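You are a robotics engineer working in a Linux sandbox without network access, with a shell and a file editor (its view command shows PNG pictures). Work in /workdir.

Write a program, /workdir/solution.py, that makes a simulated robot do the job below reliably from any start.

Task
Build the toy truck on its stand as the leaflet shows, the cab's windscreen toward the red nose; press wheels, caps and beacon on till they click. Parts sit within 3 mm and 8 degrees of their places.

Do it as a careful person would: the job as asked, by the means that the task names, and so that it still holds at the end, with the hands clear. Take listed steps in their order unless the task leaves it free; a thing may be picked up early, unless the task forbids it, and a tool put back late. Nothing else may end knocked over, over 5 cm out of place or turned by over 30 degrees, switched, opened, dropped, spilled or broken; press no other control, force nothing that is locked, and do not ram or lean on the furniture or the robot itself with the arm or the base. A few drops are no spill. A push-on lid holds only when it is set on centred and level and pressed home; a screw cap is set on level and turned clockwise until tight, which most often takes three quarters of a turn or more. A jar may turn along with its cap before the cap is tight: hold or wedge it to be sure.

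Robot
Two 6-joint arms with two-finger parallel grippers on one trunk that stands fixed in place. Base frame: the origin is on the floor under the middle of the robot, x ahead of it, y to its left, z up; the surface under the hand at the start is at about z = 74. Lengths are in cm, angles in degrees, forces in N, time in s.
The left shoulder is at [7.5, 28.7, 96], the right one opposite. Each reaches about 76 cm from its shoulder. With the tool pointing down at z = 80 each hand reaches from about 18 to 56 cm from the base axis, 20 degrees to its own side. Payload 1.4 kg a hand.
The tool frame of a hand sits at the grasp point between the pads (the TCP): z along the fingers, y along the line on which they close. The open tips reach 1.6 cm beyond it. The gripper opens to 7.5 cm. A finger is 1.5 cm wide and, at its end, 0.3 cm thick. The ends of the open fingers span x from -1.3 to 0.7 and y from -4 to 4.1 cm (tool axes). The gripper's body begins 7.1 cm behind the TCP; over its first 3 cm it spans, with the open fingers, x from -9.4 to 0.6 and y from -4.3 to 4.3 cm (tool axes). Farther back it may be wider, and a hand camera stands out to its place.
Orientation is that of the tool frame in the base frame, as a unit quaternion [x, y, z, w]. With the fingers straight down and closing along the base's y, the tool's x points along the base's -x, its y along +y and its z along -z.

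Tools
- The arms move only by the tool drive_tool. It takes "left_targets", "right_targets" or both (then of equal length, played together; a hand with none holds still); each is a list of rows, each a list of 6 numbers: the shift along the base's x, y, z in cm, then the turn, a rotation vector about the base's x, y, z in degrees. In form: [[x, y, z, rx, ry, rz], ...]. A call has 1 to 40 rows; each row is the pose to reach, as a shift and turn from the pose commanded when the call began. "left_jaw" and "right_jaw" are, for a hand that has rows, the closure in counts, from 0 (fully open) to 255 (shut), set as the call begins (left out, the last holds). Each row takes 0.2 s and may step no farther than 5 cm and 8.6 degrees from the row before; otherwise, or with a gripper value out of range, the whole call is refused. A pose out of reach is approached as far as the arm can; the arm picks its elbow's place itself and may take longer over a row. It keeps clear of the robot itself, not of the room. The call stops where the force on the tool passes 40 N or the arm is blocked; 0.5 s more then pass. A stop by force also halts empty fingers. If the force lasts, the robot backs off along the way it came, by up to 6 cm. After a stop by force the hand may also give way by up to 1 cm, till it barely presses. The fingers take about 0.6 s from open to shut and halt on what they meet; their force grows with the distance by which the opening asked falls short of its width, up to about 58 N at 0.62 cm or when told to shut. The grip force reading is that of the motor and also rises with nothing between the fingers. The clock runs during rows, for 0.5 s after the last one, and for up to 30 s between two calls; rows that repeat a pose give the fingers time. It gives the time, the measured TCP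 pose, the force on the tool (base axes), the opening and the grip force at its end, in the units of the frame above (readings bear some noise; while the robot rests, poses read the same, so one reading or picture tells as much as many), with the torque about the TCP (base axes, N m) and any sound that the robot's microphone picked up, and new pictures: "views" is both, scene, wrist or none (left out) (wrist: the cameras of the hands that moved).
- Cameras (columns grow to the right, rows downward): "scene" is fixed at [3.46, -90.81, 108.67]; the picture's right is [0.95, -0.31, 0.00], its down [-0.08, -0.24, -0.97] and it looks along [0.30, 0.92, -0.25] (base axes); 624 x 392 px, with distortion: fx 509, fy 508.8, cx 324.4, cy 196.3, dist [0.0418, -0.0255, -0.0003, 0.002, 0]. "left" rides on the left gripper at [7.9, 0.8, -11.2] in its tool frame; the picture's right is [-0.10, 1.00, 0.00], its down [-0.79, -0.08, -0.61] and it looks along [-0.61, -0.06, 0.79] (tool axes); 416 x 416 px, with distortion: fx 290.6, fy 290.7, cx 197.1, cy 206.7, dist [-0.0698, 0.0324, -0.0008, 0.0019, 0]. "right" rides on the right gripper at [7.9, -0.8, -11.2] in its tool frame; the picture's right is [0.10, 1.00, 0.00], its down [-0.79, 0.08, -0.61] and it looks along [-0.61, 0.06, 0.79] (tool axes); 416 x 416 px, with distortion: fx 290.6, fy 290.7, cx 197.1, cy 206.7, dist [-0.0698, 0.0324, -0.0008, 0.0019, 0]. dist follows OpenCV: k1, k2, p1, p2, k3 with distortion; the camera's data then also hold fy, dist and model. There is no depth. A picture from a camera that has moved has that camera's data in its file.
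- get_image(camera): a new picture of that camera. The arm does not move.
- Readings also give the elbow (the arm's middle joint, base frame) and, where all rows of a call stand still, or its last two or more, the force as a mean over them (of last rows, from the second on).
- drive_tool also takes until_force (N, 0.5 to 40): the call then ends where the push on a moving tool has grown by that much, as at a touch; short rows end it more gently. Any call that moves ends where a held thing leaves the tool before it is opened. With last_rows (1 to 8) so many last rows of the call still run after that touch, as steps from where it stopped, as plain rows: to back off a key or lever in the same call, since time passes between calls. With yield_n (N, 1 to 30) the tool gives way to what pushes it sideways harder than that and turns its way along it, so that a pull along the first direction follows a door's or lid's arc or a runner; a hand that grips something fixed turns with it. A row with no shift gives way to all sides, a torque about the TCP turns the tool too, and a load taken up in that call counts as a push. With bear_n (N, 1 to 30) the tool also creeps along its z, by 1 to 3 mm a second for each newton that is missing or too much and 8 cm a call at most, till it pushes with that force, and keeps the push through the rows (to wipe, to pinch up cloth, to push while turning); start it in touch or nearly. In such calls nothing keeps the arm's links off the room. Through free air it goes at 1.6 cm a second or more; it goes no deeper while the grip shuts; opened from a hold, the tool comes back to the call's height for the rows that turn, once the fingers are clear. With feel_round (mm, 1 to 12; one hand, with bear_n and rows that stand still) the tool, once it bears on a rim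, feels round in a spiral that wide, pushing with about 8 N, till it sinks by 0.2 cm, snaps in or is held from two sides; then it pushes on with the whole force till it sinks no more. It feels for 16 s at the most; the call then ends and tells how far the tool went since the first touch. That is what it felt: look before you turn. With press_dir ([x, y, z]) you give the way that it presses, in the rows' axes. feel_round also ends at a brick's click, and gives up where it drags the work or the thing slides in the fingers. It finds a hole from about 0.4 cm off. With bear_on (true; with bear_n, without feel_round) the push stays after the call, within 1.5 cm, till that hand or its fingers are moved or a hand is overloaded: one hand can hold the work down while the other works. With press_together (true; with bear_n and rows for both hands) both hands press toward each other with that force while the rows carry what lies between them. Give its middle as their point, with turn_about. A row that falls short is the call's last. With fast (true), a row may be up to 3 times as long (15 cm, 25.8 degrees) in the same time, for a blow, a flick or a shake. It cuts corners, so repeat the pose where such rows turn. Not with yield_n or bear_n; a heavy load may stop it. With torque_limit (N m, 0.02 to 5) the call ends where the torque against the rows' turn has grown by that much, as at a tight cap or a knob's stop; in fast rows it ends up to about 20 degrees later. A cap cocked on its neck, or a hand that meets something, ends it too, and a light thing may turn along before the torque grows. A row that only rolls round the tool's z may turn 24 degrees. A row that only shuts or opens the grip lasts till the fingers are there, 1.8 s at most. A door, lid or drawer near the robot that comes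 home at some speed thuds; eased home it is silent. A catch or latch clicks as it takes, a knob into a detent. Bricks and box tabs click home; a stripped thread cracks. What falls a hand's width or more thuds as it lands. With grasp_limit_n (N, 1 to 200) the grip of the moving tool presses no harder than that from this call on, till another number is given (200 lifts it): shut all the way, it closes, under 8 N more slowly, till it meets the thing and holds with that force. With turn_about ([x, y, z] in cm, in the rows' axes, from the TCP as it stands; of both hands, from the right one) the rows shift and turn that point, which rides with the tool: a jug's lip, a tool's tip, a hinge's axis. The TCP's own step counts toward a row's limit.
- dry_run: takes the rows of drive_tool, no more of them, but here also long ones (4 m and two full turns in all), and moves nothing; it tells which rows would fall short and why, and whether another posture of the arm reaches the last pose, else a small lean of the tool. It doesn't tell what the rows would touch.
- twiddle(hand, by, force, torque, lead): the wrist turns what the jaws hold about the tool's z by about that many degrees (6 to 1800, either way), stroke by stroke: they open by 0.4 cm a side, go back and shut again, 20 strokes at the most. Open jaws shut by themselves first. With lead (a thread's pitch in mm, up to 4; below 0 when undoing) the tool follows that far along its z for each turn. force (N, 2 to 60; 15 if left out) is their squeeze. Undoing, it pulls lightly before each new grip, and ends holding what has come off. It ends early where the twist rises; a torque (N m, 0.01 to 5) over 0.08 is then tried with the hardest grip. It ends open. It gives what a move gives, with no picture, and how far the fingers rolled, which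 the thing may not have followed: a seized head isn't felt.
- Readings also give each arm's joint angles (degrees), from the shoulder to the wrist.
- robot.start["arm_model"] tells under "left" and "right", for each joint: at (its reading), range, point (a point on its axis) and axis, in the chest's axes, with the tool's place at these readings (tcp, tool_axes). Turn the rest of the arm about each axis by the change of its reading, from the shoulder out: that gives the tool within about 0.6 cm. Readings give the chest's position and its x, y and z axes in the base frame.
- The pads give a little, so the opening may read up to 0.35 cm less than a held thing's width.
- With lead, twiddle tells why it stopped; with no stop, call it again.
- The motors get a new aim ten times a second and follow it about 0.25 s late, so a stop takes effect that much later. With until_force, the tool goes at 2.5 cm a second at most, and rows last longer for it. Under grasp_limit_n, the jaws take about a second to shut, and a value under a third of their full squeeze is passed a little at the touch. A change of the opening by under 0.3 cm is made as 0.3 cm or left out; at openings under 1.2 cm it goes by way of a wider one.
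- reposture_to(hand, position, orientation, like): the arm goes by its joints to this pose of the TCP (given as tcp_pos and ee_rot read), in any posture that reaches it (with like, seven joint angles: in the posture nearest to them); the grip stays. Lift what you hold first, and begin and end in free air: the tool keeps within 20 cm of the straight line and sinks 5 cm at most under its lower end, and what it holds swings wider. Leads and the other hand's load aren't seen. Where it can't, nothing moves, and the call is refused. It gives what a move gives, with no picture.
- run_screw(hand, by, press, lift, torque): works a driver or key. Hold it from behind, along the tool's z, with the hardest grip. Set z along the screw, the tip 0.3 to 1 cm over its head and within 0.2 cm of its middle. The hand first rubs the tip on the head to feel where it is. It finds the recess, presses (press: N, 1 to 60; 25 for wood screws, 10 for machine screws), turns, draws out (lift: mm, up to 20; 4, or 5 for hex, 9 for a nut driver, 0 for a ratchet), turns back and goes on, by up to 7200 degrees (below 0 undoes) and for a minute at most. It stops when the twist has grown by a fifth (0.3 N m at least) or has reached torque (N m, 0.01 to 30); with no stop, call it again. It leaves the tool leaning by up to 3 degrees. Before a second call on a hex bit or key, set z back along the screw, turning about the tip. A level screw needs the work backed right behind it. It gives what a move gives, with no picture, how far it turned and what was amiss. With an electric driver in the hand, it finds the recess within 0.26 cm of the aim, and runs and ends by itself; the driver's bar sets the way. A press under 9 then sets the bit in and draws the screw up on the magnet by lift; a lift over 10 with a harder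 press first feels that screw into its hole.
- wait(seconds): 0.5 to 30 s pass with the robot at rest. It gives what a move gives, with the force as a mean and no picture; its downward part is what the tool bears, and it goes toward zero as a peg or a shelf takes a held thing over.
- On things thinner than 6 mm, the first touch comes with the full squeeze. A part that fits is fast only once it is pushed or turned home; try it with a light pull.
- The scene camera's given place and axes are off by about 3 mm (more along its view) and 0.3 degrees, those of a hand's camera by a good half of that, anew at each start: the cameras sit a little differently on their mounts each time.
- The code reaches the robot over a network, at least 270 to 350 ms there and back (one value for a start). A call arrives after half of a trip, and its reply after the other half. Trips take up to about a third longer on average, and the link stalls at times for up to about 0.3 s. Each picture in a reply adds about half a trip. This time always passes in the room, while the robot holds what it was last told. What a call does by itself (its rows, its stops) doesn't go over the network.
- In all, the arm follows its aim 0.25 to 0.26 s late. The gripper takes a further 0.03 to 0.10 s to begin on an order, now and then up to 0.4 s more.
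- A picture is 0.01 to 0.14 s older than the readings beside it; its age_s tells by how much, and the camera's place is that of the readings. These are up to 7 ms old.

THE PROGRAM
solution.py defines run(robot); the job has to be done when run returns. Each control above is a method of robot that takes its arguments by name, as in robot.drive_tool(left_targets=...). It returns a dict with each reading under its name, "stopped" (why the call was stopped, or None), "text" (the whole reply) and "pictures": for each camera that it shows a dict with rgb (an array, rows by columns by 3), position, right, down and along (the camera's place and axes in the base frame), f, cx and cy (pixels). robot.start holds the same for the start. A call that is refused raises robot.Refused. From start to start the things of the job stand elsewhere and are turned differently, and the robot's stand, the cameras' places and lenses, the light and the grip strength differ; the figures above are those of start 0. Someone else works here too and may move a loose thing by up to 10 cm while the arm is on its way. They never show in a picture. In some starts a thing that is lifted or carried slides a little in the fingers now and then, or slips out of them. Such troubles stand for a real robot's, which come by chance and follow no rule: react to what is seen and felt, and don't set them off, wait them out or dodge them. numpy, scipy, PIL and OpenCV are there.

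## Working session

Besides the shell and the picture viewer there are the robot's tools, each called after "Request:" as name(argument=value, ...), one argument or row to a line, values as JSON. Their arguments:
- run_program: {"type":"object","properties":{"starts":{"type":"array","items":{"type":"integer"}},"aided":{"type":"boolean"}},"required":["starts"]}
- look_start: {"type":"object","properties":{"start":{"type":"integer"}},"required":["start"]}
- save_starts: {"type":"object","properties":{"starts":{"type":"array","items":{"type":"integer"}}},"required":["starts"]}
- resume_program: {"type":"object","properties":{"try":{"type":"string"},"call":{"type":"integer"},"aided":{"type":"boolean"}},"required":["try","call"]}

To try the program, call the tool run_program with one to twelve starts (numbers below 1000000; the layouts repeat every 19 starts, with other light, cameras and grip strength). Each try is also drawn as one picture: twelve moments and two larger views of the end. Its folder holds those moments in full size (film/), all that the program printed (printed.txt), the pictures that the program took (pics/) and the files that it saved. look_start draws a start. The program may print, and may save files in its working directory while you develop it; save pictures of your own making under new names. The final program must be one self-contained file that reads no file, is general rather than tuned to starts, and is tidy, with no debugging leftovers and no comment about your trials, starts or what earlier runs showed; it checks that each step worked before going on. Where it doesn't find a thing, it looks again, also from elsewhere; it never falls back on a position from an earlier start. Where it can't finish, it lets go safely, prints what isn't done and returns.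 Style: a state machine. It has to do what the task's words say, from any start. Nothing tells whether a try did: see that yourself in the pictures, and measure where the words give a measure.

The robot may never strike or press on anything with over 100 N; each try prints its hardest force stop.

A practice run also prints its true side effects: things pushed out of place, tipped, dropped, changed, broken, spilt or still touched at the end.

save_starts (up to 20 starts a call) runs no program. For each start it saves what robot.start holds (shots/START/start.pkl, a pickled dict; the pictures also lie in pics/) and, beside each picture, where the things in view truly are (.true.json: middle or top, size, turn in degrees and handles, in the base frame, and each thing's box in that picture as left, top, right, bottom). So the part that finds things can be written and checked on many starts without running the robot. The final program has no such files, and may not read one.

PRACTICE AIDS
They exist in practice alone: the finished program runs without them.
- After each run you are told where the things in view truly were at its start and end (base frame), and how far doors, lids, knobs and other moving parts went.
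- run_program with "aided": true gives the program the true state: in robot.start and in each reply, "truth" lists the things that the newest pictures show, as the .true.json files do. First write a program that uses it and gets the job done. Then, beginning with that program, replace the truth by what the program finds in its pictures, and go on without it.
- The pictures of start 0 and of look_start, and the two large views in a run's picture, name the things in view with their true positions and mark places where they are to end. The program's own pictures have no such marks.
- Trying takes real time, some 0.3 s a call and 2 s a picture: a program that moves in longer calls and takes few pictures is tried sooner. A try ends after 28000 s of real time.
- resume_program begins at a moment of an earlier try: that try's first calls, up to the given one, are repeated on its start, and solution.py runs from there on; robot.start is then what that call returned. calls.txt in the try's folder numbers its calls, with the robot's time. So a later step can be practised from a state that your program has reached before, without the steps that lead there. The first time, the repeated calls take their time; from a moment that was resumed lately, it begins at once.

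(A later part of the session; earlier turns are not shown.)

```bash
cd /workdir; cat src/d_vision.py src/e_arm.py src/f_belief.py
```

```text
# ---------------------------------------------------------------- vision

MAT_CHROMA = np.array([-0.42, -0.17])
MARGIN = 10


def chroma(rgb):
    """Log ratios of red and blue to green."""
    logs = np.log(rgb + 4)
    return logs[..., 0] - logs[..., 1], logs[..., 2] - logs[..., 1]


def colour_shares(rgb):
    """For balanced colours, how far each pixel belongs to each of COLOURS (0 to 1)."""
    a, b = chroma(rgb)
    light = rgb.mean(axis=-1)
    lit = ramp(rgb.max(axis=-1), 22, 40)
    neutral = ramp(np.hypot(a - 0.01, b), 0.2, 0.1)
    shares = {
        'any': np.ones_like(a),
        'mat': ramp(a, -0.12, -0.26) * ramp(b, -0.42, -0.32) * ramp(b, 0.12, 0.0),
        'wood': ramp(a, -0.16, -0.02) * ramp(a, 0.42, 0.3) * ramp(b, -0.14, -0.22) * ramp(b, -0.7, -0.55) * lit,
        'red': ramp(a, 0.3, 0.5) * ramp(b + 0.15 * a, -0.36, -0.2) * lit,
        'orange': ramp(a, 0.24, 0.38) * ramp(b + 0.15 * a, -0.2, -0.36) * lit,
        'yellow': ramp(b, -0.45, -0.65) * ramp(a, -0.2, -0.05) * ramp(a, 0.42, 0.3) * lit,
        'blue': ramp(b, 0.1, 0.28) * ramp(a, -0.03, -0.16),
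        'green': ramp(b, -0.27, -0.4) * ramp(a, -0.25, -0.42) * lit,
        'white': neutral * ramp(light, 45, 80),
        'grey': ramp(np.hypot(a + 0.05, b), 0.26, 0.14) * ramp(light, 25, 45),
        'black': ramp(np.hypot(a, b), 0.34, 0.18) * ramp(light, 105, 70),
    }
    return np.stack([shares[name] for name in COLOURS], axis=-1).astype(np.float32)


class Lens:
    """Takes distortion and colour cast out of one camera's pictures."""

    def __init__(self, picture):
        height, width = picture['rgb'].shape[:2]
        self.f = picture['f']
        self.centre = np.array([picture['cx'], picture['cy']]) + MARGIN
        given = np.array([[self.f, 0, picture['cx']], [0, picture.get('fy', self.f), picture['cy']], [0, 0, 1]])
        ideal = np.array([[self.f, 0, self.centre[0]], [0, self.f, self.centre[1]], [0, 0, 1]])
        self.size = (width + 2 * MARGIN, height + 2 * MARGIN)
        self.maps = cv2.initUndistortRectifyMap(given, np.array(picture.get('dist', np.zeros(5)), float), None,
                                                ideal, self.size, cv2.CV_32FC1)
        self.inside = ((self.maps[0] > 3) & (self.maps[0] < width - 4)
                       & (self.maps[1] > 3) & (self.maps[1] < height - 4))
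        self.casts = []

    def develop(self, picture):
        rgb = cv2.remap(picture['rgb'].astype(np.float32), *self.maps, cv2.INTER_CUBIC,
                        borderMode=cv2.BORDER_REPLICATE).clip(0, 255)
        coarse = cv2.resize(rgb, None, fx=0.25, fy=0.25, interpolation=cv2.INTER_AREA)
        a, b = chroma(coarse)
        on_mat = (a < -0.22) & (coarse[..., 1] > 50) & (np.abs(b + 0.17) < 0.22)
        if on_mat.mean() > 0.04:
            self.casts.append([np.median(a[on_mat]), np.median(b[on_mat])])
        cast = np.median(self.casts[-15:], axis=0) - MAT_CHROMA if self.casts else np.zeros(2)
        return rgb * np.exp(-np.array([cast[0], 0, cast[1]], np.float32))


class View:
    """A picture and the pose of its camera."""

    def __init__(self, lens, picture, camera):
        self.lens, self.camera = lens, camera
        self.rgb = lens.develop(picture)
        self.smooth = cv2.GaussianBlur(self.rgb, (0, 0), 0.6)
        self.shares = colour_shares(self.smooth)

    def share(self, colour):
        return self.shares[..., COLOURS.index(colour)]

    def project(self, points):
        local = apply(inverse(self.camera), points)
        return self.lens.centre + self.lens.f * local[..., :2] / np.maximum(local[..., 2:], 0.5)

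    def rays(self, pixels):
        flat = (np.asarray(pixels, float) - self.lens.centre) / self.lens.f
        return unit(np.concatenate([flat, np.ones_like(flat[..., :1])], axis=-1)) @ self.camera[:3, :3].T

    def on_level(self, pixels, height):
        rays, eye = self.rays(pixels), self.camera[:3, 3]
        return eye + rays * (height - eye[2]) / np.minimum(rays[..., 2:], -1e-3)

    def sees(self, points, others=()):
        """Which points lie in the picture with nothing known in front of them."""
        pixels = np.round(self.project(points)).astype(int)
        seen = ((pixels >= 0) & (pixels < self.lens.size)).all(axis=1)
        seen &= (points - self.camera[:3, 3]) @ self.camera[:3, 2] > 1
        seen[seen] = self.lens.inside[pixels[seen, 1], pixels[seen, 0]]
        eye = self.camera[:3, 3]
        rays = unit(points - eye)
        for shape, frame in others:
            to_middle = apply(frame, shape.middle) - eye
            near = seen & (to_middle @ to_middle - (rays @ to_middle) ** 2 < (shape.radius + 0.2) ** 2)
            if near.any():
                back = inverse(frame)
                seen[near] = ~shape.hides(apply(back, eye), apply(back, points[near]), grow=0.05, short=0.2)
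        return seen


def sample(image, pixels):
    return cv2.remap(image, pixels[..., 0].astype(np.float32), pixels[..., 1].astype(np.float32),
                     cv2.INTER_LINEAR, borderMode=cv2.BORDER_REPLICATE)


class Edges:
    """The edge points of a shape that a view should show, and what it shows across each of them."""

    STEP = 0.5

    def __init__(self, view, shape, frame, reach, others=()):
        self.view = view
        eye = apply(inverse(frame), view.camera[:3, 3])
        sight = eye - shape.points
        left, right = (sight * shape.left).sum(axis=1) > 0, (sight * shape.right).sum(axis=1) > 0
        index = np.flatnonzero((left != right) | (left & shape.sharp))
        index = index[view.sees(apply(frame, shape.points[index]), others)]
        if len(index):
            index = index[~shape.hides(eye, shape.points[index], grow=-0.01)]
        self.points, self.weights = shape.points[index], shape.weights[index]
        if not len(index):
            return
        self.pixels = view.project(apply(frame, self.points))
        along = view.project(apply(frame, self.points + 0.01 * shape.tangents[index])) - self.pixels
        along = unit(along)
        rightward = np.c_[-along[:, 1], along[:, 0]]
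        left, right = left[index], right[index]
        self.normals = np.where(left[:, None], rightward, -rightward)
        inner = np.where(left, shape.colours[index, 0], shape.colours[index, 1])
        outer = np.where(left & right, shape.colours[index, 1], -1)
        beside = view.rays(self.pixels + 1.5 * self.normals) @ frame[:3, :3]
        before_own = outer < 0
        before_own[before_own] = shape.hides(eye, eye + 200 * beside[before_own])
        outer[before_own] = 0
        self.telling = np.where((outer < 0) & (inner > 0) | shape.telling[index], 1.0, 0.1) * self.weights
        self.along, self.inner, self.outer = along, inner, outer
        if reach:
            self.scan(reach)

    def best_shifts(self, radius, count=1):
        """The shifts (px) of all points together at which the colours beside them suit best."""
        chosen = np.flatnonzero((self.inner > 0) & (self.telling > 0.5 * self.weights))
        chosen = chosen[::max(1, len(chosen) // 250)]
        if not len(chosen):
            return np.zeros((1, 2))
        steps = np.arange(-int(radius / 2), int(radius / 2) + 1) * 2
        shifts = np.stack(np.meshgrid(steps, steps), axis=-1).reshape(-1, 2)
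        shares = []
        for side in (-2.5, 2.5):
            pixels = np.round(self.pixels[chosen] + side * self.normals[chosen]).astype(int) + shifts[:, None]
            pixels = pixels.clip(0, np.array(self.view.lens.size) - 1)
            shares.append(self.view.shares[pixels[..., 1], pixels[..., 0], self.inner[chosen]])
        scores = (shares[0] * (1 - shares[1])) @ self.weights[chosen] * (1 - 0.1 * (shifts ** 2).sum(axis=1) / radius ** 2)
        best = []
        for _ in range(count):
            best.append(shifts[scores.argmax()])
            scores[np.linalg.norm(shifts - best[-1], axis=1) < 7] = -1
        return np.array(best)

    def scan(self, reach):
        """Finds the colour steps across each point and rates how well they suit its faces."""
        along, inner, outer = self.along, self.inner, self.outer
        pad = 5
        steps = np.arange(-int(reach / self.STEP) - pad, int(reach / self.STEP) + pad + 1) * self.STEP
        line = self.pixels[:, None] + steps[None, :, None] * self.normals[:, None]
        rgb = sum(sample(self.view.rgb, line + k * along[:, None]) for k in (-1, 0, 1)) / 3
        change = rgb[:, 4:] + rgb[:, 3:-1] - rgb[:, 1:-3] - rgb[:, :-4]
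        level = cv2.blur(rgb.mean(axis=2), (13, 1))[:, 2:-2] + 25
        grey = change.mean(axis=2)
        strength = np.sqrt(0.5 * grey ** 2 + 1.5 * ((change - grey[..., None]) ** 2).sum(axis=2))
        before, here, after = (strength[:, pad - 2 + k:strength.shape[1] - pad + 2 + k] for k in (-1, 0, 1))
        bend = np.minimum(before - 2 * here + after, -1e-6)
        self.offsets = steps[pad:-pad] + self.STEP * np.clip(0.5 * (before - after) / bend, -0.5, 0.5)
        contrast = here / level[:, pad - 2:level.shape[1] - pad + 2]
        shares = np.concatenate([sample(self.view.shares[..., k:k + 4], line).reshape(*line.shape[:2], -1)
                                 for k in range(0, len(COLOURS), 4)], axis=2)
        rows = np.arange(len(inner))
        own, other = shares[rows, :, inner], shares[rows, :, np.maximum(outer, 0)]
        count = here.shape[1]
        within = np.maximum(own[:, :count], own[:, 2:count + 2])
        beyond = np.where((outer < 0)[:, None], 1 - 0.85 * np.minimum(own[:, -count:], own[:, -count - 2:-2]),
                          np.maximum(other[:, -count:], other[:, -count - 2:-2]))
        beyond = np.where(((inner == 0) & (outer < 0))[:, None], 1, beyond)
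        self.ratings = ((here >= before) & (here > after)) * ramp(contrast, 0.05, 0.3) * within * beyond

    def match(self, frame, width):
        """Per point: how far the best step lies from it (px), its rating, and the gain of a twist."""
        world = apply(frame, self.points)
        moved = ((self.view.project(world) - self.pixels) * self.normals).sum(axis=1)
        gaps = self.offsets - moved[:, None]
        ratings = self.ratings / (1 + (gaps / width) ** 2) ** 2
        best = np.arange(len(gaps)), ratings.argmax(axis=1)
        local = apply(inverse(self.view.camera), world)
        depth = local[:, 2:]
        slope = np.c_[self.normals, -(self.normals * local[:, :2]).sum(axis=1, keepdims=True) / depth]
        slope = (self.view.lens.f * slope / depth) @ self.view.camera[:3, :3].T
        return gaps[best], ratings[best], np.c_[slope, np.cross(world - frame[:3, 3], slope)]


class Fit:
    """The pose of a shape that best suits the edges in some views and a prior guess.

    quality is the share of the expected edge that was found, and support its amount.
    """

    NOISE = 1.0

    def __init__(self, shape, guess, covariance, views, others=(), widths=(6, 3, 1.5, 0.8), start=None):
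        self.frame = guess if start is None else start
        prior = np.linalg.inv(covariance)
        self.information = np.zeros((6, 6))
        self.quality = self.support = self.expected = 0.0
        for width in widths:
            scans = [Edges(view, shape, self.frame, 2 * width + 1.5, others) for view in views]
            self.scans = [scan for scan in scans if len(scan.points)]
            if not self.scans:
                break
            for _ in range(4):
                gaps, ratings, gains = (np.concatenate(part) for part in
                                        zip(*(scan.match(self.frame, width) for scan in self.scans)))
                shares = np.concatenate([scan.weights for scan in self.scans])
                weights = shares * ratings / (self.NOISE ** 2 + 0.25 * width ** 2)
                self.information = gains.T @ (gains * weights[:, None])
                pull = gains.T @ (weights * gaps) + prior @ twist_between(self.frame, guess)
                self.frame = twisted(self.frame, np.linalg.solve(self.information + prior, pull))
            telling = np.concatenate([scan.telling for scan in self.scans])
            self.support, self.expected = (telling * ratings).sum(), telling.sum()
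            self.quality = self.support / self.expected
        self.covariance = np.linalg.inv(self.information + prior)
        change = twist_between(guess, self.frame)
        self.pull = prior @ change
        self.surprise = change @ self.pull



def silhouette(view, shape, frame, mask, value, corner=(0, 0), rim=0):
    """Paints a shape's outline into a mask whose first pixel lies at the given corner."""
    for solid in shape.solids:
        corners = apply(frame, solid.corners)
        if ((corners - view.camera[:3, 3]) @ view.camera[:3, 2]).max() > 1:
            hull = cv2.convexHull(np.round(4 * (view.project(corners) - corner)).clip(-9000, 9000).astype(np.int32))
            cv2.fillConvexPoly(mask, hull, value, shift=2)
            if rim:
                cv2.polylines(mask, [hull], True, value, rim, shift=2)


class Patch:
    """The part of a picture round a pixel that has the colours of one kind of part."""

    def __init__(self, view, kind, pixel, radius, others):
        self.view, self.shape = view, kind.shape
        self.corner = np.maximum(np.round(pixel - radius - 4), 0).astype(int)
        window = tuple(slice(low, int(middle + radius + 5)) for low, middle in zip(self.corner[::-1], pixel[::-1]))
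        colours = {solid.colours[0] for solid in kind.shape.solids} - {'any'}
        self.clear = view.lens.inside[window].astype(np.uint8)
        for shape, frame in others:
            if shape.radius < 20:
                silhouette(view, shape, frame, self.clear, 0, self.corner)
        self.own = np.max([view.share(colour)[window] for colour in colours], axis=0) * self.clear
        key = ((view.share(kind.colour)[window] > 0.5) * self.clear).astype(np.uint8)
        count, labels, stats, middles = cv2.connectedComponentsWithStats(key)
        apart = np.linalg.norm(middles[1:] + self.corner - pixel, axis=1) - np.sqrt(stats[1:, cv2.CC_STAT_AREA])
        self.key = labels == (1 + apart.argmin() if count > 1 else -1)

    def overlap(self, frame):
        """How well the shape at this pose covers the patch, and the patch fills it (0 to 1)."""
        mask = np.zeros(self.clear.shape, np.uint8)
        silhouette(self.view, self.shape, frame, mask, 1, self.corner)
        mask = (mask & self.clear) > 0
        return self.own[mask].sum() / (mask.sum() + (self.key & ~mask).sum() + 1)

# ---------------------------------------------------------------- the arms

SIDES = {'left': 1, 'right': -1}
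SHOULDER = np.array([6.0, 30.0, 96.0])
SHOULDER_OUT, UPPER_ARM, FOREARM, ELBOW_OUT, WRIST_LINK = 2.0, 26.4, 24.5, 6.0, 7.41
WRIST_TO_TCP = np.array([4.4, 0.0, 16.62])
JOINT_RANGE = np.array([[-148, 173], [-88, 118], [18, 175], [-88, 88], [2, 178], [-118, 118]]) * DEG


def axis_turns(axis, angles):
    """Rotations about one of the three axes, for any number of angles."""
    angles = np.asarray(angles, float)
    result = np.zeros(angles.shape + (3, 3))
    i, j = (axis + 1) % 3, (axis + 2) % 3
    result[..., axis, axis] = 1
    result[..., i, i] = result[..., j, j] = np.cos(angles)
    result[..., j, i] = np.sin(angles)
    result[..., i, j] = -result[..., j, i]
    return result


def arm_chain(side, joints):
    """For joint angles (..., 6): a point on each joint's axis, the axes, and the tool's pose."""
    joints = np.asarray(joints, float)
    links = [(SHOULDER * [1, side, 1], 2, -side, 0), ([SHOULDER_OUT, 0, 0], 1, 1, 0), ([0, 0, UPPER_ARM], 1, 1, 0),
             ([-ELBOW_OUT, 0, FOREARM], 1, 1, 0), ([0, 0, WRIST_LINK], 0, -side, np.pi / 2), ([0, 0, 0], 2, -side, 0)]
    place, rotation = np.zeros(joints.shape[:-1] + (3,)), np.eye(3)
    points, axes = [], []
    for index, (offset, axis, sense, zero) in enumerate(links):
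        place = place + rotation @ np.asarray(offset, float)
        rotation = rotation @ axis_turns(axis, sense * (joints[..., index] - zero))
        points.append(place)
        axes.append(sense * rotation[..., axis])
    tool = np.zeros(joints.shape[:-1] + (4, 4))
    tool[..., :3, :3], tool[..., :3, 3], tool[..., 3, 3] = rotation, place + rotation @ WRIST_TO_TCP, 1
    return np.stack(points, axis=-2), np.stack(axes, axis=-2), tool


def arm_joints(side, tools):
    """Joint angles for tool poses (..., 4, 4); not a number where the arm is too short."""
    rotation = tools[..., :3, :3]
    wrist = tools[..., :3, 3] - rotation @ WRIST_TO_TCP - SHOULDER * [1, side, 1]
    heading = np.arctan2(wrist[..., 1], wrist[..., 0])
    local = axis_turns(2, -heading) @ rotation
    pitch = np.arctan2(local[..., 0, 2], local[..., 2, 2]) % (2 * np.pi)
    local = axis_turns(1, -pitch) @ local
    out = np.hypot(wrist[..., 0], wrist[..., 1]) - SHOULDER_OUT - WRIST_LINK * np.sin(pitch)
    up = wrist[..., 2] - WRIST_LINK * np.cos(pitch)
    lower = np.hypot(FOREARM, ELBOW_OUT)
    cosine = (out ** 2 + up ** 2 - UPPER_ARM ** 2 - lower ** 2) / (2 * UPPER_ARM * lower)
    bend = np.arccos(np.where(np.abs(cosine) <= 1, cosine, np.nan))
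    shoulder = np.arctan2(out, up) - np.arctan2(lower * np.sin(bend), UPPER_ARM + lower * np.cos(bend))
    elbow = bend + np.arctan2(ELBOW_OUT, FOREARM)
    return np.stack([-side * heading, shoulder, elbow, pitch - shoulder - elbow,
                     np.pi / 2 - side * np.arctan2(-local[..., 1, 2], local[..., 2, 2]),
                     -side * np.arctan2(-local[..., 0, 1], local[..., 0, 0])], axis=-1)


def joint_room(joints):
    """How far joint angles are from their nearest limit; negative beyond it or out of reach."""
    room = np.minimum(joints - JOINT_RANGE[:, 0], JOINT_RANGE[:, 1] - joints).min(axis=-1)
    return np.nan_to_num(room, nan=-1.0)


def joint_loads(side, joints):
    """The arm's own weight as a torque (N m) on each joint."""
    points, axes, tool = arm_chain(side, joints)
    loads = np.zeros(np.shape(joints))
    centres = [(points[..., k, :] + points[..., k + 1, :]) / 2 for k in (1, 2, 3)]
    centres += [tool[..., :3, 3] + tool[..., :3, :3] @ [-4.4, 0, back] for back in (-15, -8)]
    for link, (mass, centre) in enumerate(zip((1.3, 1.0, 0.45, 0.4, 0.7), centres), start=2):
        arms = centre[..., None, :] - points[..., :link, :]
        loads[..., :link] += 0.0981 * mass * (np.cross(arms, -EZ) * axes[..., :link, :]).sum(axis=-1)
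    return loads

# ---------------------------------------------------------------- the estimate

def carry(offset):
    """Takes a twist about one point into the same motion about a point at this offset from it."""
    result = np.eye(6)
    result[:3, 3:] = np.cross(offset, np.eye(3))
    return result


class Belief:
    """A Kalman filter over the arms' errors and the poses of all things.

    A pose is kept in the frame of its parent: a hand, another thing, or None for the room. An arm's
    errors are a shift and tilt of its base, the offsets of its joints, how they give under load, and
    a play that is lost as the arm moves on.
    """

    ARM_SPREAD = np.r_[[1.5] * 3, [0.4 * DEG] * 3, np.array([1.5, 2, 2, 4, 3, 3]) * DEG,
                       np.array([0, 0.15, 0.3, 0.7, 1.0, 0.7]) * DEG]
    PLAY = np.array([0.1, 0.1, 0.15, 0.25, 0.25, 0.25]) * DEG
    PLAY_SPAN = 40 * DEG
    PIVOT = np.array([40.0, 0.0, MAT_LEVEL])

    def __init__(self):
        self.values, self.parents, self.slots, self.joints = {}, {}, {}, {}
        self.covariance = np.zeros((0, 0))
        for hand in SIDES:
            deviations = np.r_[self.ARM_SPREAD, self.PLAY]
            self.put(hand, np.zeros(len(deviations)), np.diag(deviations ** 2))

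    def put(self, key, value, covariance, parent=None):
        """Begins an estimate anew."""
        if key not in self.slots:
            self.slots[key] = slice(len(self.covariance), len(self.covariance) + len(covariance))
            self.covariance = np.pad(self.covariance, (0, len(covariance)))
        slot = self.slots[key]
        self.covariance[slot, :] = self.covariance[:, slot] = 0
        self.covariance[slot, slot] = covariance
        self.values[key], self.parents[key] = value, parent

    def drop(self, key):
        slot = self.slots.pop(key)
        self.covariance = np.delete(np.delete(self.covariance, slot, axis=0), slot, axis=1)
        for name, other in self.slots.items():
            if other.start > slot.start:
                self.slots[name] = slice(other.start - 6, other.stop - 6)
        del self.values[key], self.parents[key]

    def loosen(self, key, covariance):
        self.covariance[self.slots[key], self.slots[key]] += covariance

    def read_joints(self, hand, joints):
        moved = np.linalg.norm(joints - self.joints.get(hand, joints))
        keep = np.exp(-moved / self.PLAY_SPAN - 0.03 * min(moved / DEG, 1))
        play = slice(self.slots[hand].stop - 6, self.slots[hand].stop)
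        self.values[hand] = self.values[hand] * np.r_[np.ones(18), np.full(6, keep)]
        self.covariance[play, :] *= keep
        self.covariance[:, play] *= keep
        self.covariance[play, play] += np.diag(self.PLAY ** 2 * (1 - keep ** 2))
        self.joints[hand] = joints

    def arm_base(self, hand):
        errors = self.values[hand]
        return pose(errors[:3]) @ about(self.PIVOT, turn(errors[3:6]))

    def joint_errors(self, hand, joints):
        errors = self.values[hand]
        keep = np.exp(-np.linalg.norm(joints - self.joints[hand], axis=-1, keepdims=True) / self.PLAY_SPAN)
        return errors[6:12] + errors[12:18] * joint_loads(SIDES[hand], joints) + errors[18:] * keep

    def tool_at(self, hand, joints):
        """Where the tool truly is at these joint readings."""
        return self.arm_base(hand) @ arm_chain(SIDES[hand], joints + self.joint_errors(hand, joints))[2]

    def joints_for(self, hand, tools):
        """The joint readings at which the tool truly has these poses."""
        true = arm_joints(SIDES[hand], inverse(self.arm_base(hand)) @ tools)
        return true - self.joint_errors(hand, true - self.joint_errors(hand, true))

    def frame(self, key):
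        if key is None:
            return np.eye(4)
        if key in SIDES:
            return self.tool_at(key, self.joints[key])
        return self.frame(self.parents[key]) @ self.values[key]

    def linearised(self, key):
        """A pose in the room, and how its twist follows from the filter's state."""
        gain = np.zeros((6, len(self.covariance)))
        if key is None:
            return np.eye(4), gain
        if key in SIDES:
            joints, base = self.joints[key], self.arm_base(key)
            points, axes, tool = arm_chain(SIDES[key], joints + self.joint_errors(key, joints))
            points, axes, tool = apply(base, points), axes @ base[:3, :3].T, base @ tool
            turns = np.c_[np.cross(axes, tool[:3, 3] - points), axes].T
            gain[:, self.slots[key]] = np.c_[carry(tool[:3, 3] - self.PIVOT), turns,
                                             turns * joint_loads(SIDES[key], joints), turns]
            return tool, gain
        parent, gain = self.linearised(self.parents[key])
        frame = parent @ self.values[key]
        gain = carry(frame[:3, 3] - parent[:3, 3]) @ gain
        gain[:, self.slots[key]] += np.kron(np.eye(2), parent[:3, :3])
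        return frame, gain

    def relative(self, key, other):
        """A pose in the room, and how it moves with the state against another one."""
        frame, gain = self.linearised(key)
        base, base_gain = self.linearised(other)
        return frame, base, gain - carry(frame[:3, 3] - base[:3, 3]) @ base_gain

    def doubt(self, key, other):
        """Covariance, in base axes, of one pose as seen from another."""
        gain = self.relative(key, other)[2]
        return gain @ self.covariance @ gain.T

    def hand_over(self, key, parent):
        """From now on the thing keeps its place against this parent."""
        frame, base, gain = self.relative(key, parent)
        gain = np.kron(np.eye(2), base[:3, :3].T) @ gain
        slot, shared = self.slots[key], gain @ self.covariance
        own = shared @ gain.T
        self.covariance[slot, :], self.covariance[:, slot] = shared, shared.T
        self.covariance[slot, slot] = own
        self.values[key], self.parents[key] = inverse(base) @ frame, parent

    def absorb(self, key, other, anchor, frame, information, pull):
        """Takes in a finding: with the other at the anchor, the thing would lie about at this frame.

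        The finding's log likelihood is pull . t - t . information . t / 2 for a twist t of the frame.
        """
        before, step = dict(self.values), np.zeros(len(self.covariance))
        for _ in range(3):
            now, base, gain = self.relative(key, other)
            motion = anchor @ inverse(base)
            gain = np.kron(np.eye(2), motion[:3, :3]) @ gain
            error = twist_between(frame, motion @ now) - gain @ step
            shared = self.covariance @ gain.T
            weight = shared @ np.linalg.inv(np.eye(6) + information @ gain @ shared)
            last, step = step, weight @ (pull - information @ error)
            for name, slot in self.slots.items():
                self.values[name] = before[name] + step[slot] if name in SIDES else twisted(before[name], step[slot])
            if np.abs(gain @ (step - last)).max() < 0.01:
                break
        self.covariance -= weight @ information @ shared.T
        self.covariance = (self.covariance + self.covariance.T) / 2
```

```bash
cd /workdir; cat src/g_scene.py src/h_room.py
```

```text
# ---------------------------------------------------------------- what lies where

DECK_LEVEL = 76.5


def camera_pose(picture):
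    left, _, right = np.linalg.svd(np.array([picture['right'], picture['down'], picture['along']], float).T)
    return pose(picture['position'], left @ right)


def read_pose(reading, hand):
    return pose(reading[hand + '_tcp_pos'], Rotation.from_quat(reading[hand + '_ee_rot']).as_matrix())


class Thing:
    """One part in the room. It is lost when pictures no longer show it where it was."""

    def __init__(self, kind):
        self.kind, self.shape = kind, kind.shape
        self.sightings = self.misses = 0
        self.quality = 0.0
        self.fitted = False

    def __repr__(self):
        return self.kind.name


class Scene:
    """Follows the arms and all things through the pictures of the hand cameras."""

    GOOD = 0.4

    def __init__(self, start):
        self.belief = Belief()
        self.things, self.lenses, self.mounts, self.openings = [], {}, {}, {}
        self.chassis = self.mat = self.leaflet = None
        self.read(start)
        for hand in SIDES:
            picture = start['pictures'][hand]
            self.lenses[hand] = Lens(picture)
            self.mounts[hand] = inverse(read_pose(start, hand)) @ camera_pose(picture)
            self.belief.put((hand, 'camera'), self.mounts[hand],
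                            spread([0.15, 0.15, 0.25], 0.2, self.mounts[hand][:3, :3]), hand)

    def read(self, reading):
        for hand, side in SIDES.items():
            self.belief.read_joints(hand, arm_joints(side, read_pose(reading, hand)))
            self.openings[hand] = reading[hand + '_grip_width']

    def frame(self, key):
        return self.belief.frame(key)

    def holder(self, thing):
        parent = self.belief.parents[thing]
        return parent if parent in SIDES else None

    def of_kind(self, kind):
        return [thing for thing in self.things if thing.kind is kind]

    def add(self, kind, frame, covariance, parent=None):
        thing = Thing(kind)
        self.things.append(thing)
        self.belief.put(thing, frame, covariance, parent)
        return thing

    def forget(self, thing):
        self.things.remove(thing)
        self.belief.drop(thing)

    def blockers(self, hand, without=None):
        """What may stand between this hand's camera and a thing."""
        result = [(thing.shape, self.frame(thing)) for thing in self.things if thing is not without]
        for other, side in SIDES.items():
            opening = round(self.openings[other], 1)
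            if other != hand:
                result.append((hand_shape(side, opening), self.frame(other)))
            elif without != hand:
                result.append((finger_shape(opening), self.frame(hand)))
        return result

    def observe(self, hand, picture):
        """Takes in a picture: corrects the camera's pose and the poses of the things in it."""
        tool = camera_pose(picture) @ inverse(self.mounts[hand])
        self.belief.read_joints(hand, arm_joints(SIDES[hand], tool))
        view = View(self.lenses[hand], picture, self.frame((hand, 'camera')))
        view.hand, view.fits = hand, {}
        for thing in sorted(self.things, key=lambda thing: -thing.shape.radius):
            self.track(view, thing)
        return view

    def track(self, view, thing):
        guess = self.frame(thing)
        if not self.in_sight(view, guess, thing.shape):
            return
        if thing not in (self.chassis, self.mat):
            self.belief.loosen(thing, spread(0.01, 0.1))
        doubt = self.belief.doubt(thing, (view.hand, 'camera'))
        fit = self.search(view, thing.shape, guess, doubt, self.blockers(view.hand, thing))
        view.fits[thing] = fit
        if fit.quality > self.GOOD and fit.support > 8 and fit.surprise < 40:
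            self.accept(view, thing, fit)
        elif fit.expected > 25:
            thing.misses += 1

    @staticmethod
    def in_sight(view, frame, shape):
        middle = apply(frame, shape.middle)
        depth = (middle - view.camera[:3, 3]) @ view.camera[:3, 2]
        if shape.radius > 20:
            return True
        if not 3 < depth < 30 + 8 * shape.radius:
            return False
        pixel, reach = view.project(middle), view.lens.f * shape.radius / depth
        return (pixel > -reach).all() and (pixel < np.array(view.lens.size) + reach).all()

    @staticmethod
    def search(view, shape, guess, doubt, others):
        """Fits a shape, searching as widely as the doubt about it asks."""
        distance = np.linalg.norm(apply(guess, shape.middle) - view.camera[:3, 3])
        across = view.camera[:3, :2]
        blur = np.sqrt(np.trace(across.T @ doubt[:3, :3] @ across) / 2) * view.lens.f / distance
        doubt = doubt + spread(0.01, 0.05)
        starts = [guess]
        if blur > 1.5:
            edges = Edges(view, shape, guess, 0, others)
            if len(edges.points):
                shifts = edges.best_shifts(min(3 * blur + 2, 60), 3 if blur > 5 else 1)
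                eye = view.camera[:3, 3]
                middle = edges.pixels.mean(axis=0)
                starts = [about(eye, swing(view.rays(middle), view.rays(middle + shift))) @ guess for shift in shifts]
        widths = (6, 4, 2.5, 1.5, 0.9) if blur > 5 else (3, 1.5, 0.9)
        fits = [Fit(shape, guess, doubt, [view], others, widths, start) for start in starts]
        return max(fits, key=lambda fit: fit.support)

    def accept(self, view, key, fit):
        """Puts a fit into the filter, trusting it no further than shapes and lenses allow."""
        offset = fit.frame[:3, 3] - view.camera[:3, 3]
        distance = np.linalg.norm(offset)
        floor = spread(np.array([0.0004, 0.0004, 0.002]) * distance, 0.08, swing(EZ, unit(offset)))
        damping = np.linalg.inv(np.eye(6) + fit.information @ floor)
        self.belief.absorb(key, (view.hand, 'camera'), view.camera, fit.frame, damping @ fit.information,
                           damping @ fit.pull)
        view.camera = self.frame((view.hand, 'camera'))
        if key not in SIDES:
            key.sightings, key.misses, key.quality = key.sightings + 1, 0, fit.quality

    def check_fingers(self, view):
        """Learns how the camera sits on its hand from where it shows the fingertips."""
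        shape = finger_shape(round(self.openings[view.hand], 2))
        doubt = self.belief.doubt(view.hand, (view.hand, 'camera'))
        fit = Fit(shape, self.frame(view.hand), doubt, [view], widths=(6, 3, 1.5, 0.9))
        if fit.quality > 0.5:
            self.accept(view, view.hand, fit)
        return fit

    def blobs(self, view, colour, others):
        """Middle and area of each patch of a colour that no known thing accounts for."""
        mask = (view.share(colour) > 0.5).astype(np.uint8) * view.lens.inside
        for shape, frame in others:
            silhouette(view, shape, frame, mask, 0, rim=5)
        mask = cv2.morphologyEx(mask, cv2.MORPH_CLOSE, np.ones((3, 3), np.uint8))
        mask = cv2.morphologyEx(mask, cv2.MORPH_OPEN, np.ones((3, 3), np.uint8))
        _, _, stats, middles = cv2.connectedComponentsWithStats(mask)
        return [(middle, area) for middle, area in zip(middles[1:], stats[1:, cv2.CC_STAT_AREA]) if area > 15]

    def find_chassis(self, view):
        """Finds the chassis on its stand in a picture from above."""
        others = self.blockers(view.hand)
        blobs = sorted(self.blobs(view, 'red', others), key=lambda blob: -blob[1])[:12]
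        wood = cv2.blur(view.share('wood'), (5, 5))
        grid = np.array([[x, y, 0] for x in np.linspace(-9, 7, 12) for y in np.linspace(-3.5, 3.5, 6)])
        ring = np.array([[x, y, -2] for x in np.linspace(-9, 9, 12) for y in (-6.5, 6.5)])
        rated = []
        for pixel, _ in blobs:
            nose = view.on_level(pixel, CHASSIS_LEVEL)
            for yaw in np.arange(0, 360, 6) * DEG:
                for across in (-3.3, 0, 3.3):
                    frame = flat_pose(*nose, yaw) @ pose((-8.5, across, 0))
                    inside, around = (view.project(apply(frame, points))[None] for points in (grid, ring))
                    rated.append((sample(wood, inside).mean() * sample(view.share('mat'), around).mean(), frame))
        fits = []
        for _, guess in sorted(rated, key=lambda item: -item[0])[:4]:
            fits.append(self.search(view, CHASSIS.shape, guess, spread([1, 1, 2], 4), others))
        best = max(fits, key=lambda fit: fit.support, default=None)
        if best is None or best.quality < 0.35 or best.expected < 120:
            return False
        level = flat_pose(*best.frame[:2, 3], CHASSIS_LEVEL, yaw_of(best.frame))
        self.chassis = self.add(CHASSIS, level, spread([10, 10, 0.001], [0.001, 0.001, 20]))
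        self.chassis.fitted = True
        doubt = self.belief.doubt(self.chassis, (view.hand, 'camera'))
        self.accept(view, self.chassis, Fit(CHASSIS.shape, level, doubt, [view], others, (1.5, 0.9), best.frame))
        self.mat = self.add(MAT, pose((0, 0, MAT_LEVEL - CHASSIS_LEVEL)), spread([0.5, 0.5, 0.02], [0.02, 0.02, 0.5]),
                            self.chassis)
        self.mat.fitted = True
        self.track(view, self.mat)
        return True

    def find_leaflet(self, view):
        """Looks for the leaflet behind the mat; till it is found, a wide one is assumed."""
        others, chassis = self.blockers(view.hand), self.frame(self.chassis)
        doubt = spread([2, 2, 0.2], [1, 1, 4], chassis[:3, :3])
        fits = [Fit(LEAFLET.shape, chassis @ flat_pose(x, y, TABLE_LEVEL - CHASSIS_LEVEL, 0), doubt, [view], others,
                    (12, 8, 4, 2, 1)) for x in np.arange(-10, 11, 2) for y in (13.5, 16)]
        fits = [fit for fit in fits if fit.quality > 0.65 and fit.support > 25 and fit.surprise < 12
                and np.linalg.eigvalsh(fit.covariance[:2, :2]).max() < 0.5 ** 2]
        if fits:
            best = max(fits, key=lambda fit: fit.support)
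            self.leaflet = self.add(LEAFLET, best.frame, spread([0.7, 0.7, 0.2], [1.5, 1.5, 1.5]))
            self.leaflet.fitted = True

    def off_mat(self, points):
        """How far points lie outside the mat's outline; negative within it."""
        local = apply(inverse(self.frame(self.mat)), points)[..., :2]
        return np.maximum(np.array(MAT_BOX[::2]) - local, local - np.array(MAT_BOX[1::2])).max(axis=-1)

    def resting_guesses(self, view, kind, pixel):
        """The poses in which a part could rest so that its colour shows at this pixel."""
        edge = self.off_mat(view.on_level(pixel, MAT_LEVEL + 0.5))
        levels = [level for level, fits in ((MAT_LEVEL, edge < 1), (TABLE_LEVEL, edge > -1)) if fits]
        for level in [DECK_LEVEL - 0.4] if kind is DECK else levels:
            for rest, height, yaws in kind.rests:
                for yaw in yaws:
                    rotation = turn(EZ, yaw) @ rest
                    anchor = rotation @ kind.anchor
                    yield pose(view.on_level(pixel, level + height + anchor[2]) - anchor, rotation)

    def identify(self, view, kind, pixel, others, loose=False, tries=5):
        """Fits of a part to the patch of its colour at this pixel, the likeliest first."""
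        point = view.on_level(pixel, MAT_LEVEL + 1)
        patch = Patch(view, kind, pixel, view.lens.f * 1.7 * kind.shape.radius / np.linalg.norm(point - view.camera[:3, 3]),
                      others)
        guesses = sorted(self.resting_guesses(view, kind, pixel), key=patch.overlap, reverse=True)
        loose = loose or abs(self.off_mat(point)) < kind.shape.radius + 0.5
        own = spread([1, 1, 0.5], [15, 15, 15]) if loose else spread([1, 1, 0.05], [1.5, 1.5, 15])
        lever = carry(point - self.frame(self.mat)[:3, 3])
        doubt = own + lever @ self.belief.doubt(self.mat, (view.hand, 'camera')) @ lever.T
        fits = []
        for guess in guesses[:tries]:
            if patch.overlap(guess) > 0.3:
                fit = Fit(kind.shape, guess, doubt, [view], others, (5, 3, 1.5, 0.9))
                fit.guess, fit.own, fit.overlap = guess, own, patch.overlap(fit.frame)
                fit.merit = fit.quality + fit.overlap - 0.01 * fit.surprise
                fits.append(fit)
        return sorted(fits, key=lambda fit: -fit.merit)

    def discover(self, view, kinds):
        """Adds the parts of these kinds that the view shows and that are not yet known."""
        for kind in kinds:
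            others = self.blockers(view.hand)
            masks = [item for item in others if item[0] is not MAT.shape]
            for pixel, area in self.blobs(view, kind.colour, masks):
                point = view.on_level(pixel, MAT_LEVEL + 1)
                distance = np.linalg.norm(point - view.camera[:3, 3])
                size = area * (distance / view.lens.f) ** 2
                if distance > 42 or self.off_mat(point) > 25 or not kind.sizes[0] < size < kind.sizes[1]:
                    continue
                fits = self.identify(view, kind, pixel, others)
                if fits and fits[0].quality > self.GOOD and fits[0].overlap > 0.6 and fits[0].support > 8:
                    self.adopt(view, self.add(kind, fits[0].guess, fits[0].own), fits[0])
                    others = self.blockers(view.hand)

    def adopt(self, view, thing, fit):
        """Begins a thing's estimate anew from a fit."""
        self.belief.put(thing, fit.guess, fit.own)
        self.accept(view, thing, fit)

# ---------------------------------------------------------------- keeping clear

DOWN = np.diag([-1.0, 1.0, -1.0])
OPEN = 7.5
PLATFORM = Shape([], plain=[box(-30, 16.8, -45, 45, 79, 86.3, 'black'), box(-12, 8, -9, 9, 79, 170, 'black')])
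DECK_RESTS = Shape([box(-7, 7, -2, 2, -1.4, -0.4, 'any')], step=0.5)


def heading(yaw, tilt=0.0, roll=0.0):
    """The tool pointing down, then leaned away from its camera, rolled, and turned about the vertical."""
    return turn(EZ, yaw) @ turn(EX, roll) @ turn(EY, -tilt) @ DOWN


def arm_balls(side, joints):
    """Balls (x, y, z, radius) that cover an arm from its shoulder to its fingertips."""
    points, _, tool = arm_chain(side, joints)
    knee = points[2] + (points[3] - points[2]) * 0.2
    stretches = [(points[1], points[2], 5.0, 6), (knee, points[3], 5.0, 6), (points[3], points[4], 4.0, 3)]
    balls = [np.c_[np.linspace(a, b, count), np.full(count, radius)] for a, b, radius, count in stretches]
    hand = np.array([[-4.4, 0, -13, 3.5], [-4.4, 0, -8, 5], [-6.5, 3.5, -6.5, 3.3], [-6.5, -3.5, -6.5, 3.3],
                     [-1.5, 3.5, -6, 3.3], [-1.5, -3.5, -6, 3.3], [-1.2, 2, -1.5, 3], [-1.2, -2, -1.5, 3],
                     [3, 0, -13, 2], [8.5, 0, -12.3, 2.8]])
    return np.concatenate(balls + [np.c_[apply(tool, hand[:, :3]), hand[:, 3]]])


class Room:
    """What one hand must keep clear of, as things now lie."""

    FAR = 1.5

    def __init__(self, scene, hand, without=()):
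        self.scene, self.hand, self.side = scene, hand, SIDES[hand]
        self.items = [(PLATFORM, np.eye(4))]
        self.walls = list(self.items)
        for thing in scene.things:
            if thing not in without and scene.holder(thing) != hand:
                self.items.append((thing.shape, scene.frame(thing)))
                if thing.kind is DECK and not thing.fitted and scene.holder(thing) is None:
                    self.items.append((DECK_RESTS, scene.frame(thing)))
        if scene.leaflet:
            self.walls.append((LEAFLET.shape, scene.frame(scene.leaflet)))
        elif scene.chassis:
            self.walls += [(LEAFLET.shape, scene.frame(scene.chassis) @ pose((x, 13, -3))) for x in (-8, 8)]
            self.items += self.walls[1:]
        self.backs = [inverse(frame) for _, frame in self.items]
        self.middles = np.array([apply(frame, shape.middle) for shape, frame in self.items])
        self.radii = np.array([shape.radius for shape, _ in self.items])
        self.cloud = np.concatenate([apply(frame, shape.cloud) for shape, frame in self.items])
        other = 'left' if hand == 'right' else 'right'
        self.other_arm = arm_balls(-self.side, scene.belief.joints[other])

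    def gap(self, shape, frame, floor=True):
        """The distance, up to FAR, between a shape at this pose and all things, the table among them."""
        points = apply(frame, shape.cloud)
        gap = min(self.FAR, points[:, 2].min() - TABLE_LEVEL) if floor else self.FAR
        near = np.linalg.norm(self.middles - apply(frame, shape.middle), axis=1) < self.radii + shape.radius + gap
        for index in np.flatnonzero(near):
            other = self.items[index][0]
            local = other.near(apply(self.backs[index], points), gap)
            if len(local):
                gap = min(gap, other.distance(local).min())
            if gap < 0:
                return gap
        local = shape.near(apply(inverse(frame), self.cloud), gap)
        return min(gap, shape.distance(local).min()) if len(local) else gap

    def arm_fits(self, joints, apart=2.0):
        """Whether the arm's links are clear of the table, the leaflet, the robot and the other arm."""
        balls = arm_balls(self.side, joints)
        links = balls[6:15]
        if (links[:, 2] - links[:, 3]).min() < MAT_LEVEL + 3:
            return False
        if any((shape.distance(apply(inverse(frame), links[:, :3])) < links[:, 3]).any() for shape, frame in self.walls):
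            return False
        distances = np.linalg.norm(balls[:, None, :3] - self.other_arm[:, :3], axis=2)
        return (distances - balls[:, 3:] - self.other_arm[:, 3]).min() > apart

    def hand_gap(self, tool, opening, load=None):
        """The least distance of the hand, and of a load (shape, pose in the tool), from all things."""
        gap = self.gap(hand_shape(self.side, round(opening, 1)), tool)
        return min(gap, self.gap(load[0], tool @ load[1])) if load and gap > 0 else gap

    def route(self, start, end, opening, load=None, margin=1.0):
        """Joint readings that lead from start to end clear of everything, or None."""
        belief = self.scene.belief
        ends = belief.tool_at(self.hand, np.array([start, end]))
        slack = [min(self.hand_gap(tool, opening, load), margin) - 0.15 for tool in ends]

        def leg(a, b):
            path = between(self.side, a, b, 1.5, 5 * DEG)
            tools = belief.tool_at(self.hand, path)
            for index in np.argsort(np.arange(len(path)) % 4):
                away = np.linalg.norm(tools[index, :3, 3] - ends[:, :3, 3], axis=1)
                needed = min(margin, *(slack + 0.15 * away))
                if not self.arm_fits(path[index], 0.5) or self.hand_gap(tools[index], opening, load) < needed:
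                    return False
            return True

        def raised(tool, height):
            inward = unit((SHOULDER * [1, self.side, 1] - tool[:3, 3]) * [1, 1, 0])
            for pull in (0, 0.3, 0.6, 1.0):
                joints = belief.joints_for(self.hand, shifted(tool, height * (EZ + pull * inward)))
                if joint_room(joints) > 0:
                    return [joints]
            return []

        detours = [[]] + [raised(ends[0], low) + raised(ends[1], high) for low, high in
                          ((3, 0), (0, 3), (3, 3), (7, 3), (3, 7), (7, 7), (12, 12), (18, 18))]
        detours += [raised(ends[0], height) + [REST_JOINTS] + raised(ends[1], height) for height in (5, 10, 16)]
        chance = np.random.default_rng(0)
        for _ in range(25):
            via = (start + end) / 2 + chance.normal(size=6) * [0.4, 0.3, 0.4, 0.4, 0.4, 0.6] - [0, 0.3, 0, 0, 0, 0]
            if joint_room(via) > 0:
                detours.append(raised(ends[0], 5) + [via] + raised(ends[1], 5))
        for detour in detours:
            stops = [start] + detour + [end]
            if all(leg(a, b) for a, b in zip(stops, stops[1:])):
                return np.concatenate([between(self.side, a, b, 4.0, 7.5 * DEG) for a, b in zip(stops, stops[1:])])
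        return None


REST_JOINTS = np.array([0, 5, 95, 75, 90, 0]) * DEG


def between(side, start, end, shift, angle):
    """Even steps of the joints from start to end, in none of which the tool goes farther than this."""
    tools = arm_chain(side, np.linspace(start, end, 9))[2]
    shifts = np.linalg.norm(np.diff(tools[:, :3, 3], axis=0), axis=1)
    angles = np.arccos(np.clip(((tools[1:, :3, :3] * tools[:-1, :3, :3]).sum(axis=(1, 2)) - 1) / 2, -1, 1))
    count = int(np.ceil(8 * max(shifts.max() / shift, angles.max() / angle, 1e-6)))
    return np.linspace(start, end, count + 1)[1:]
```

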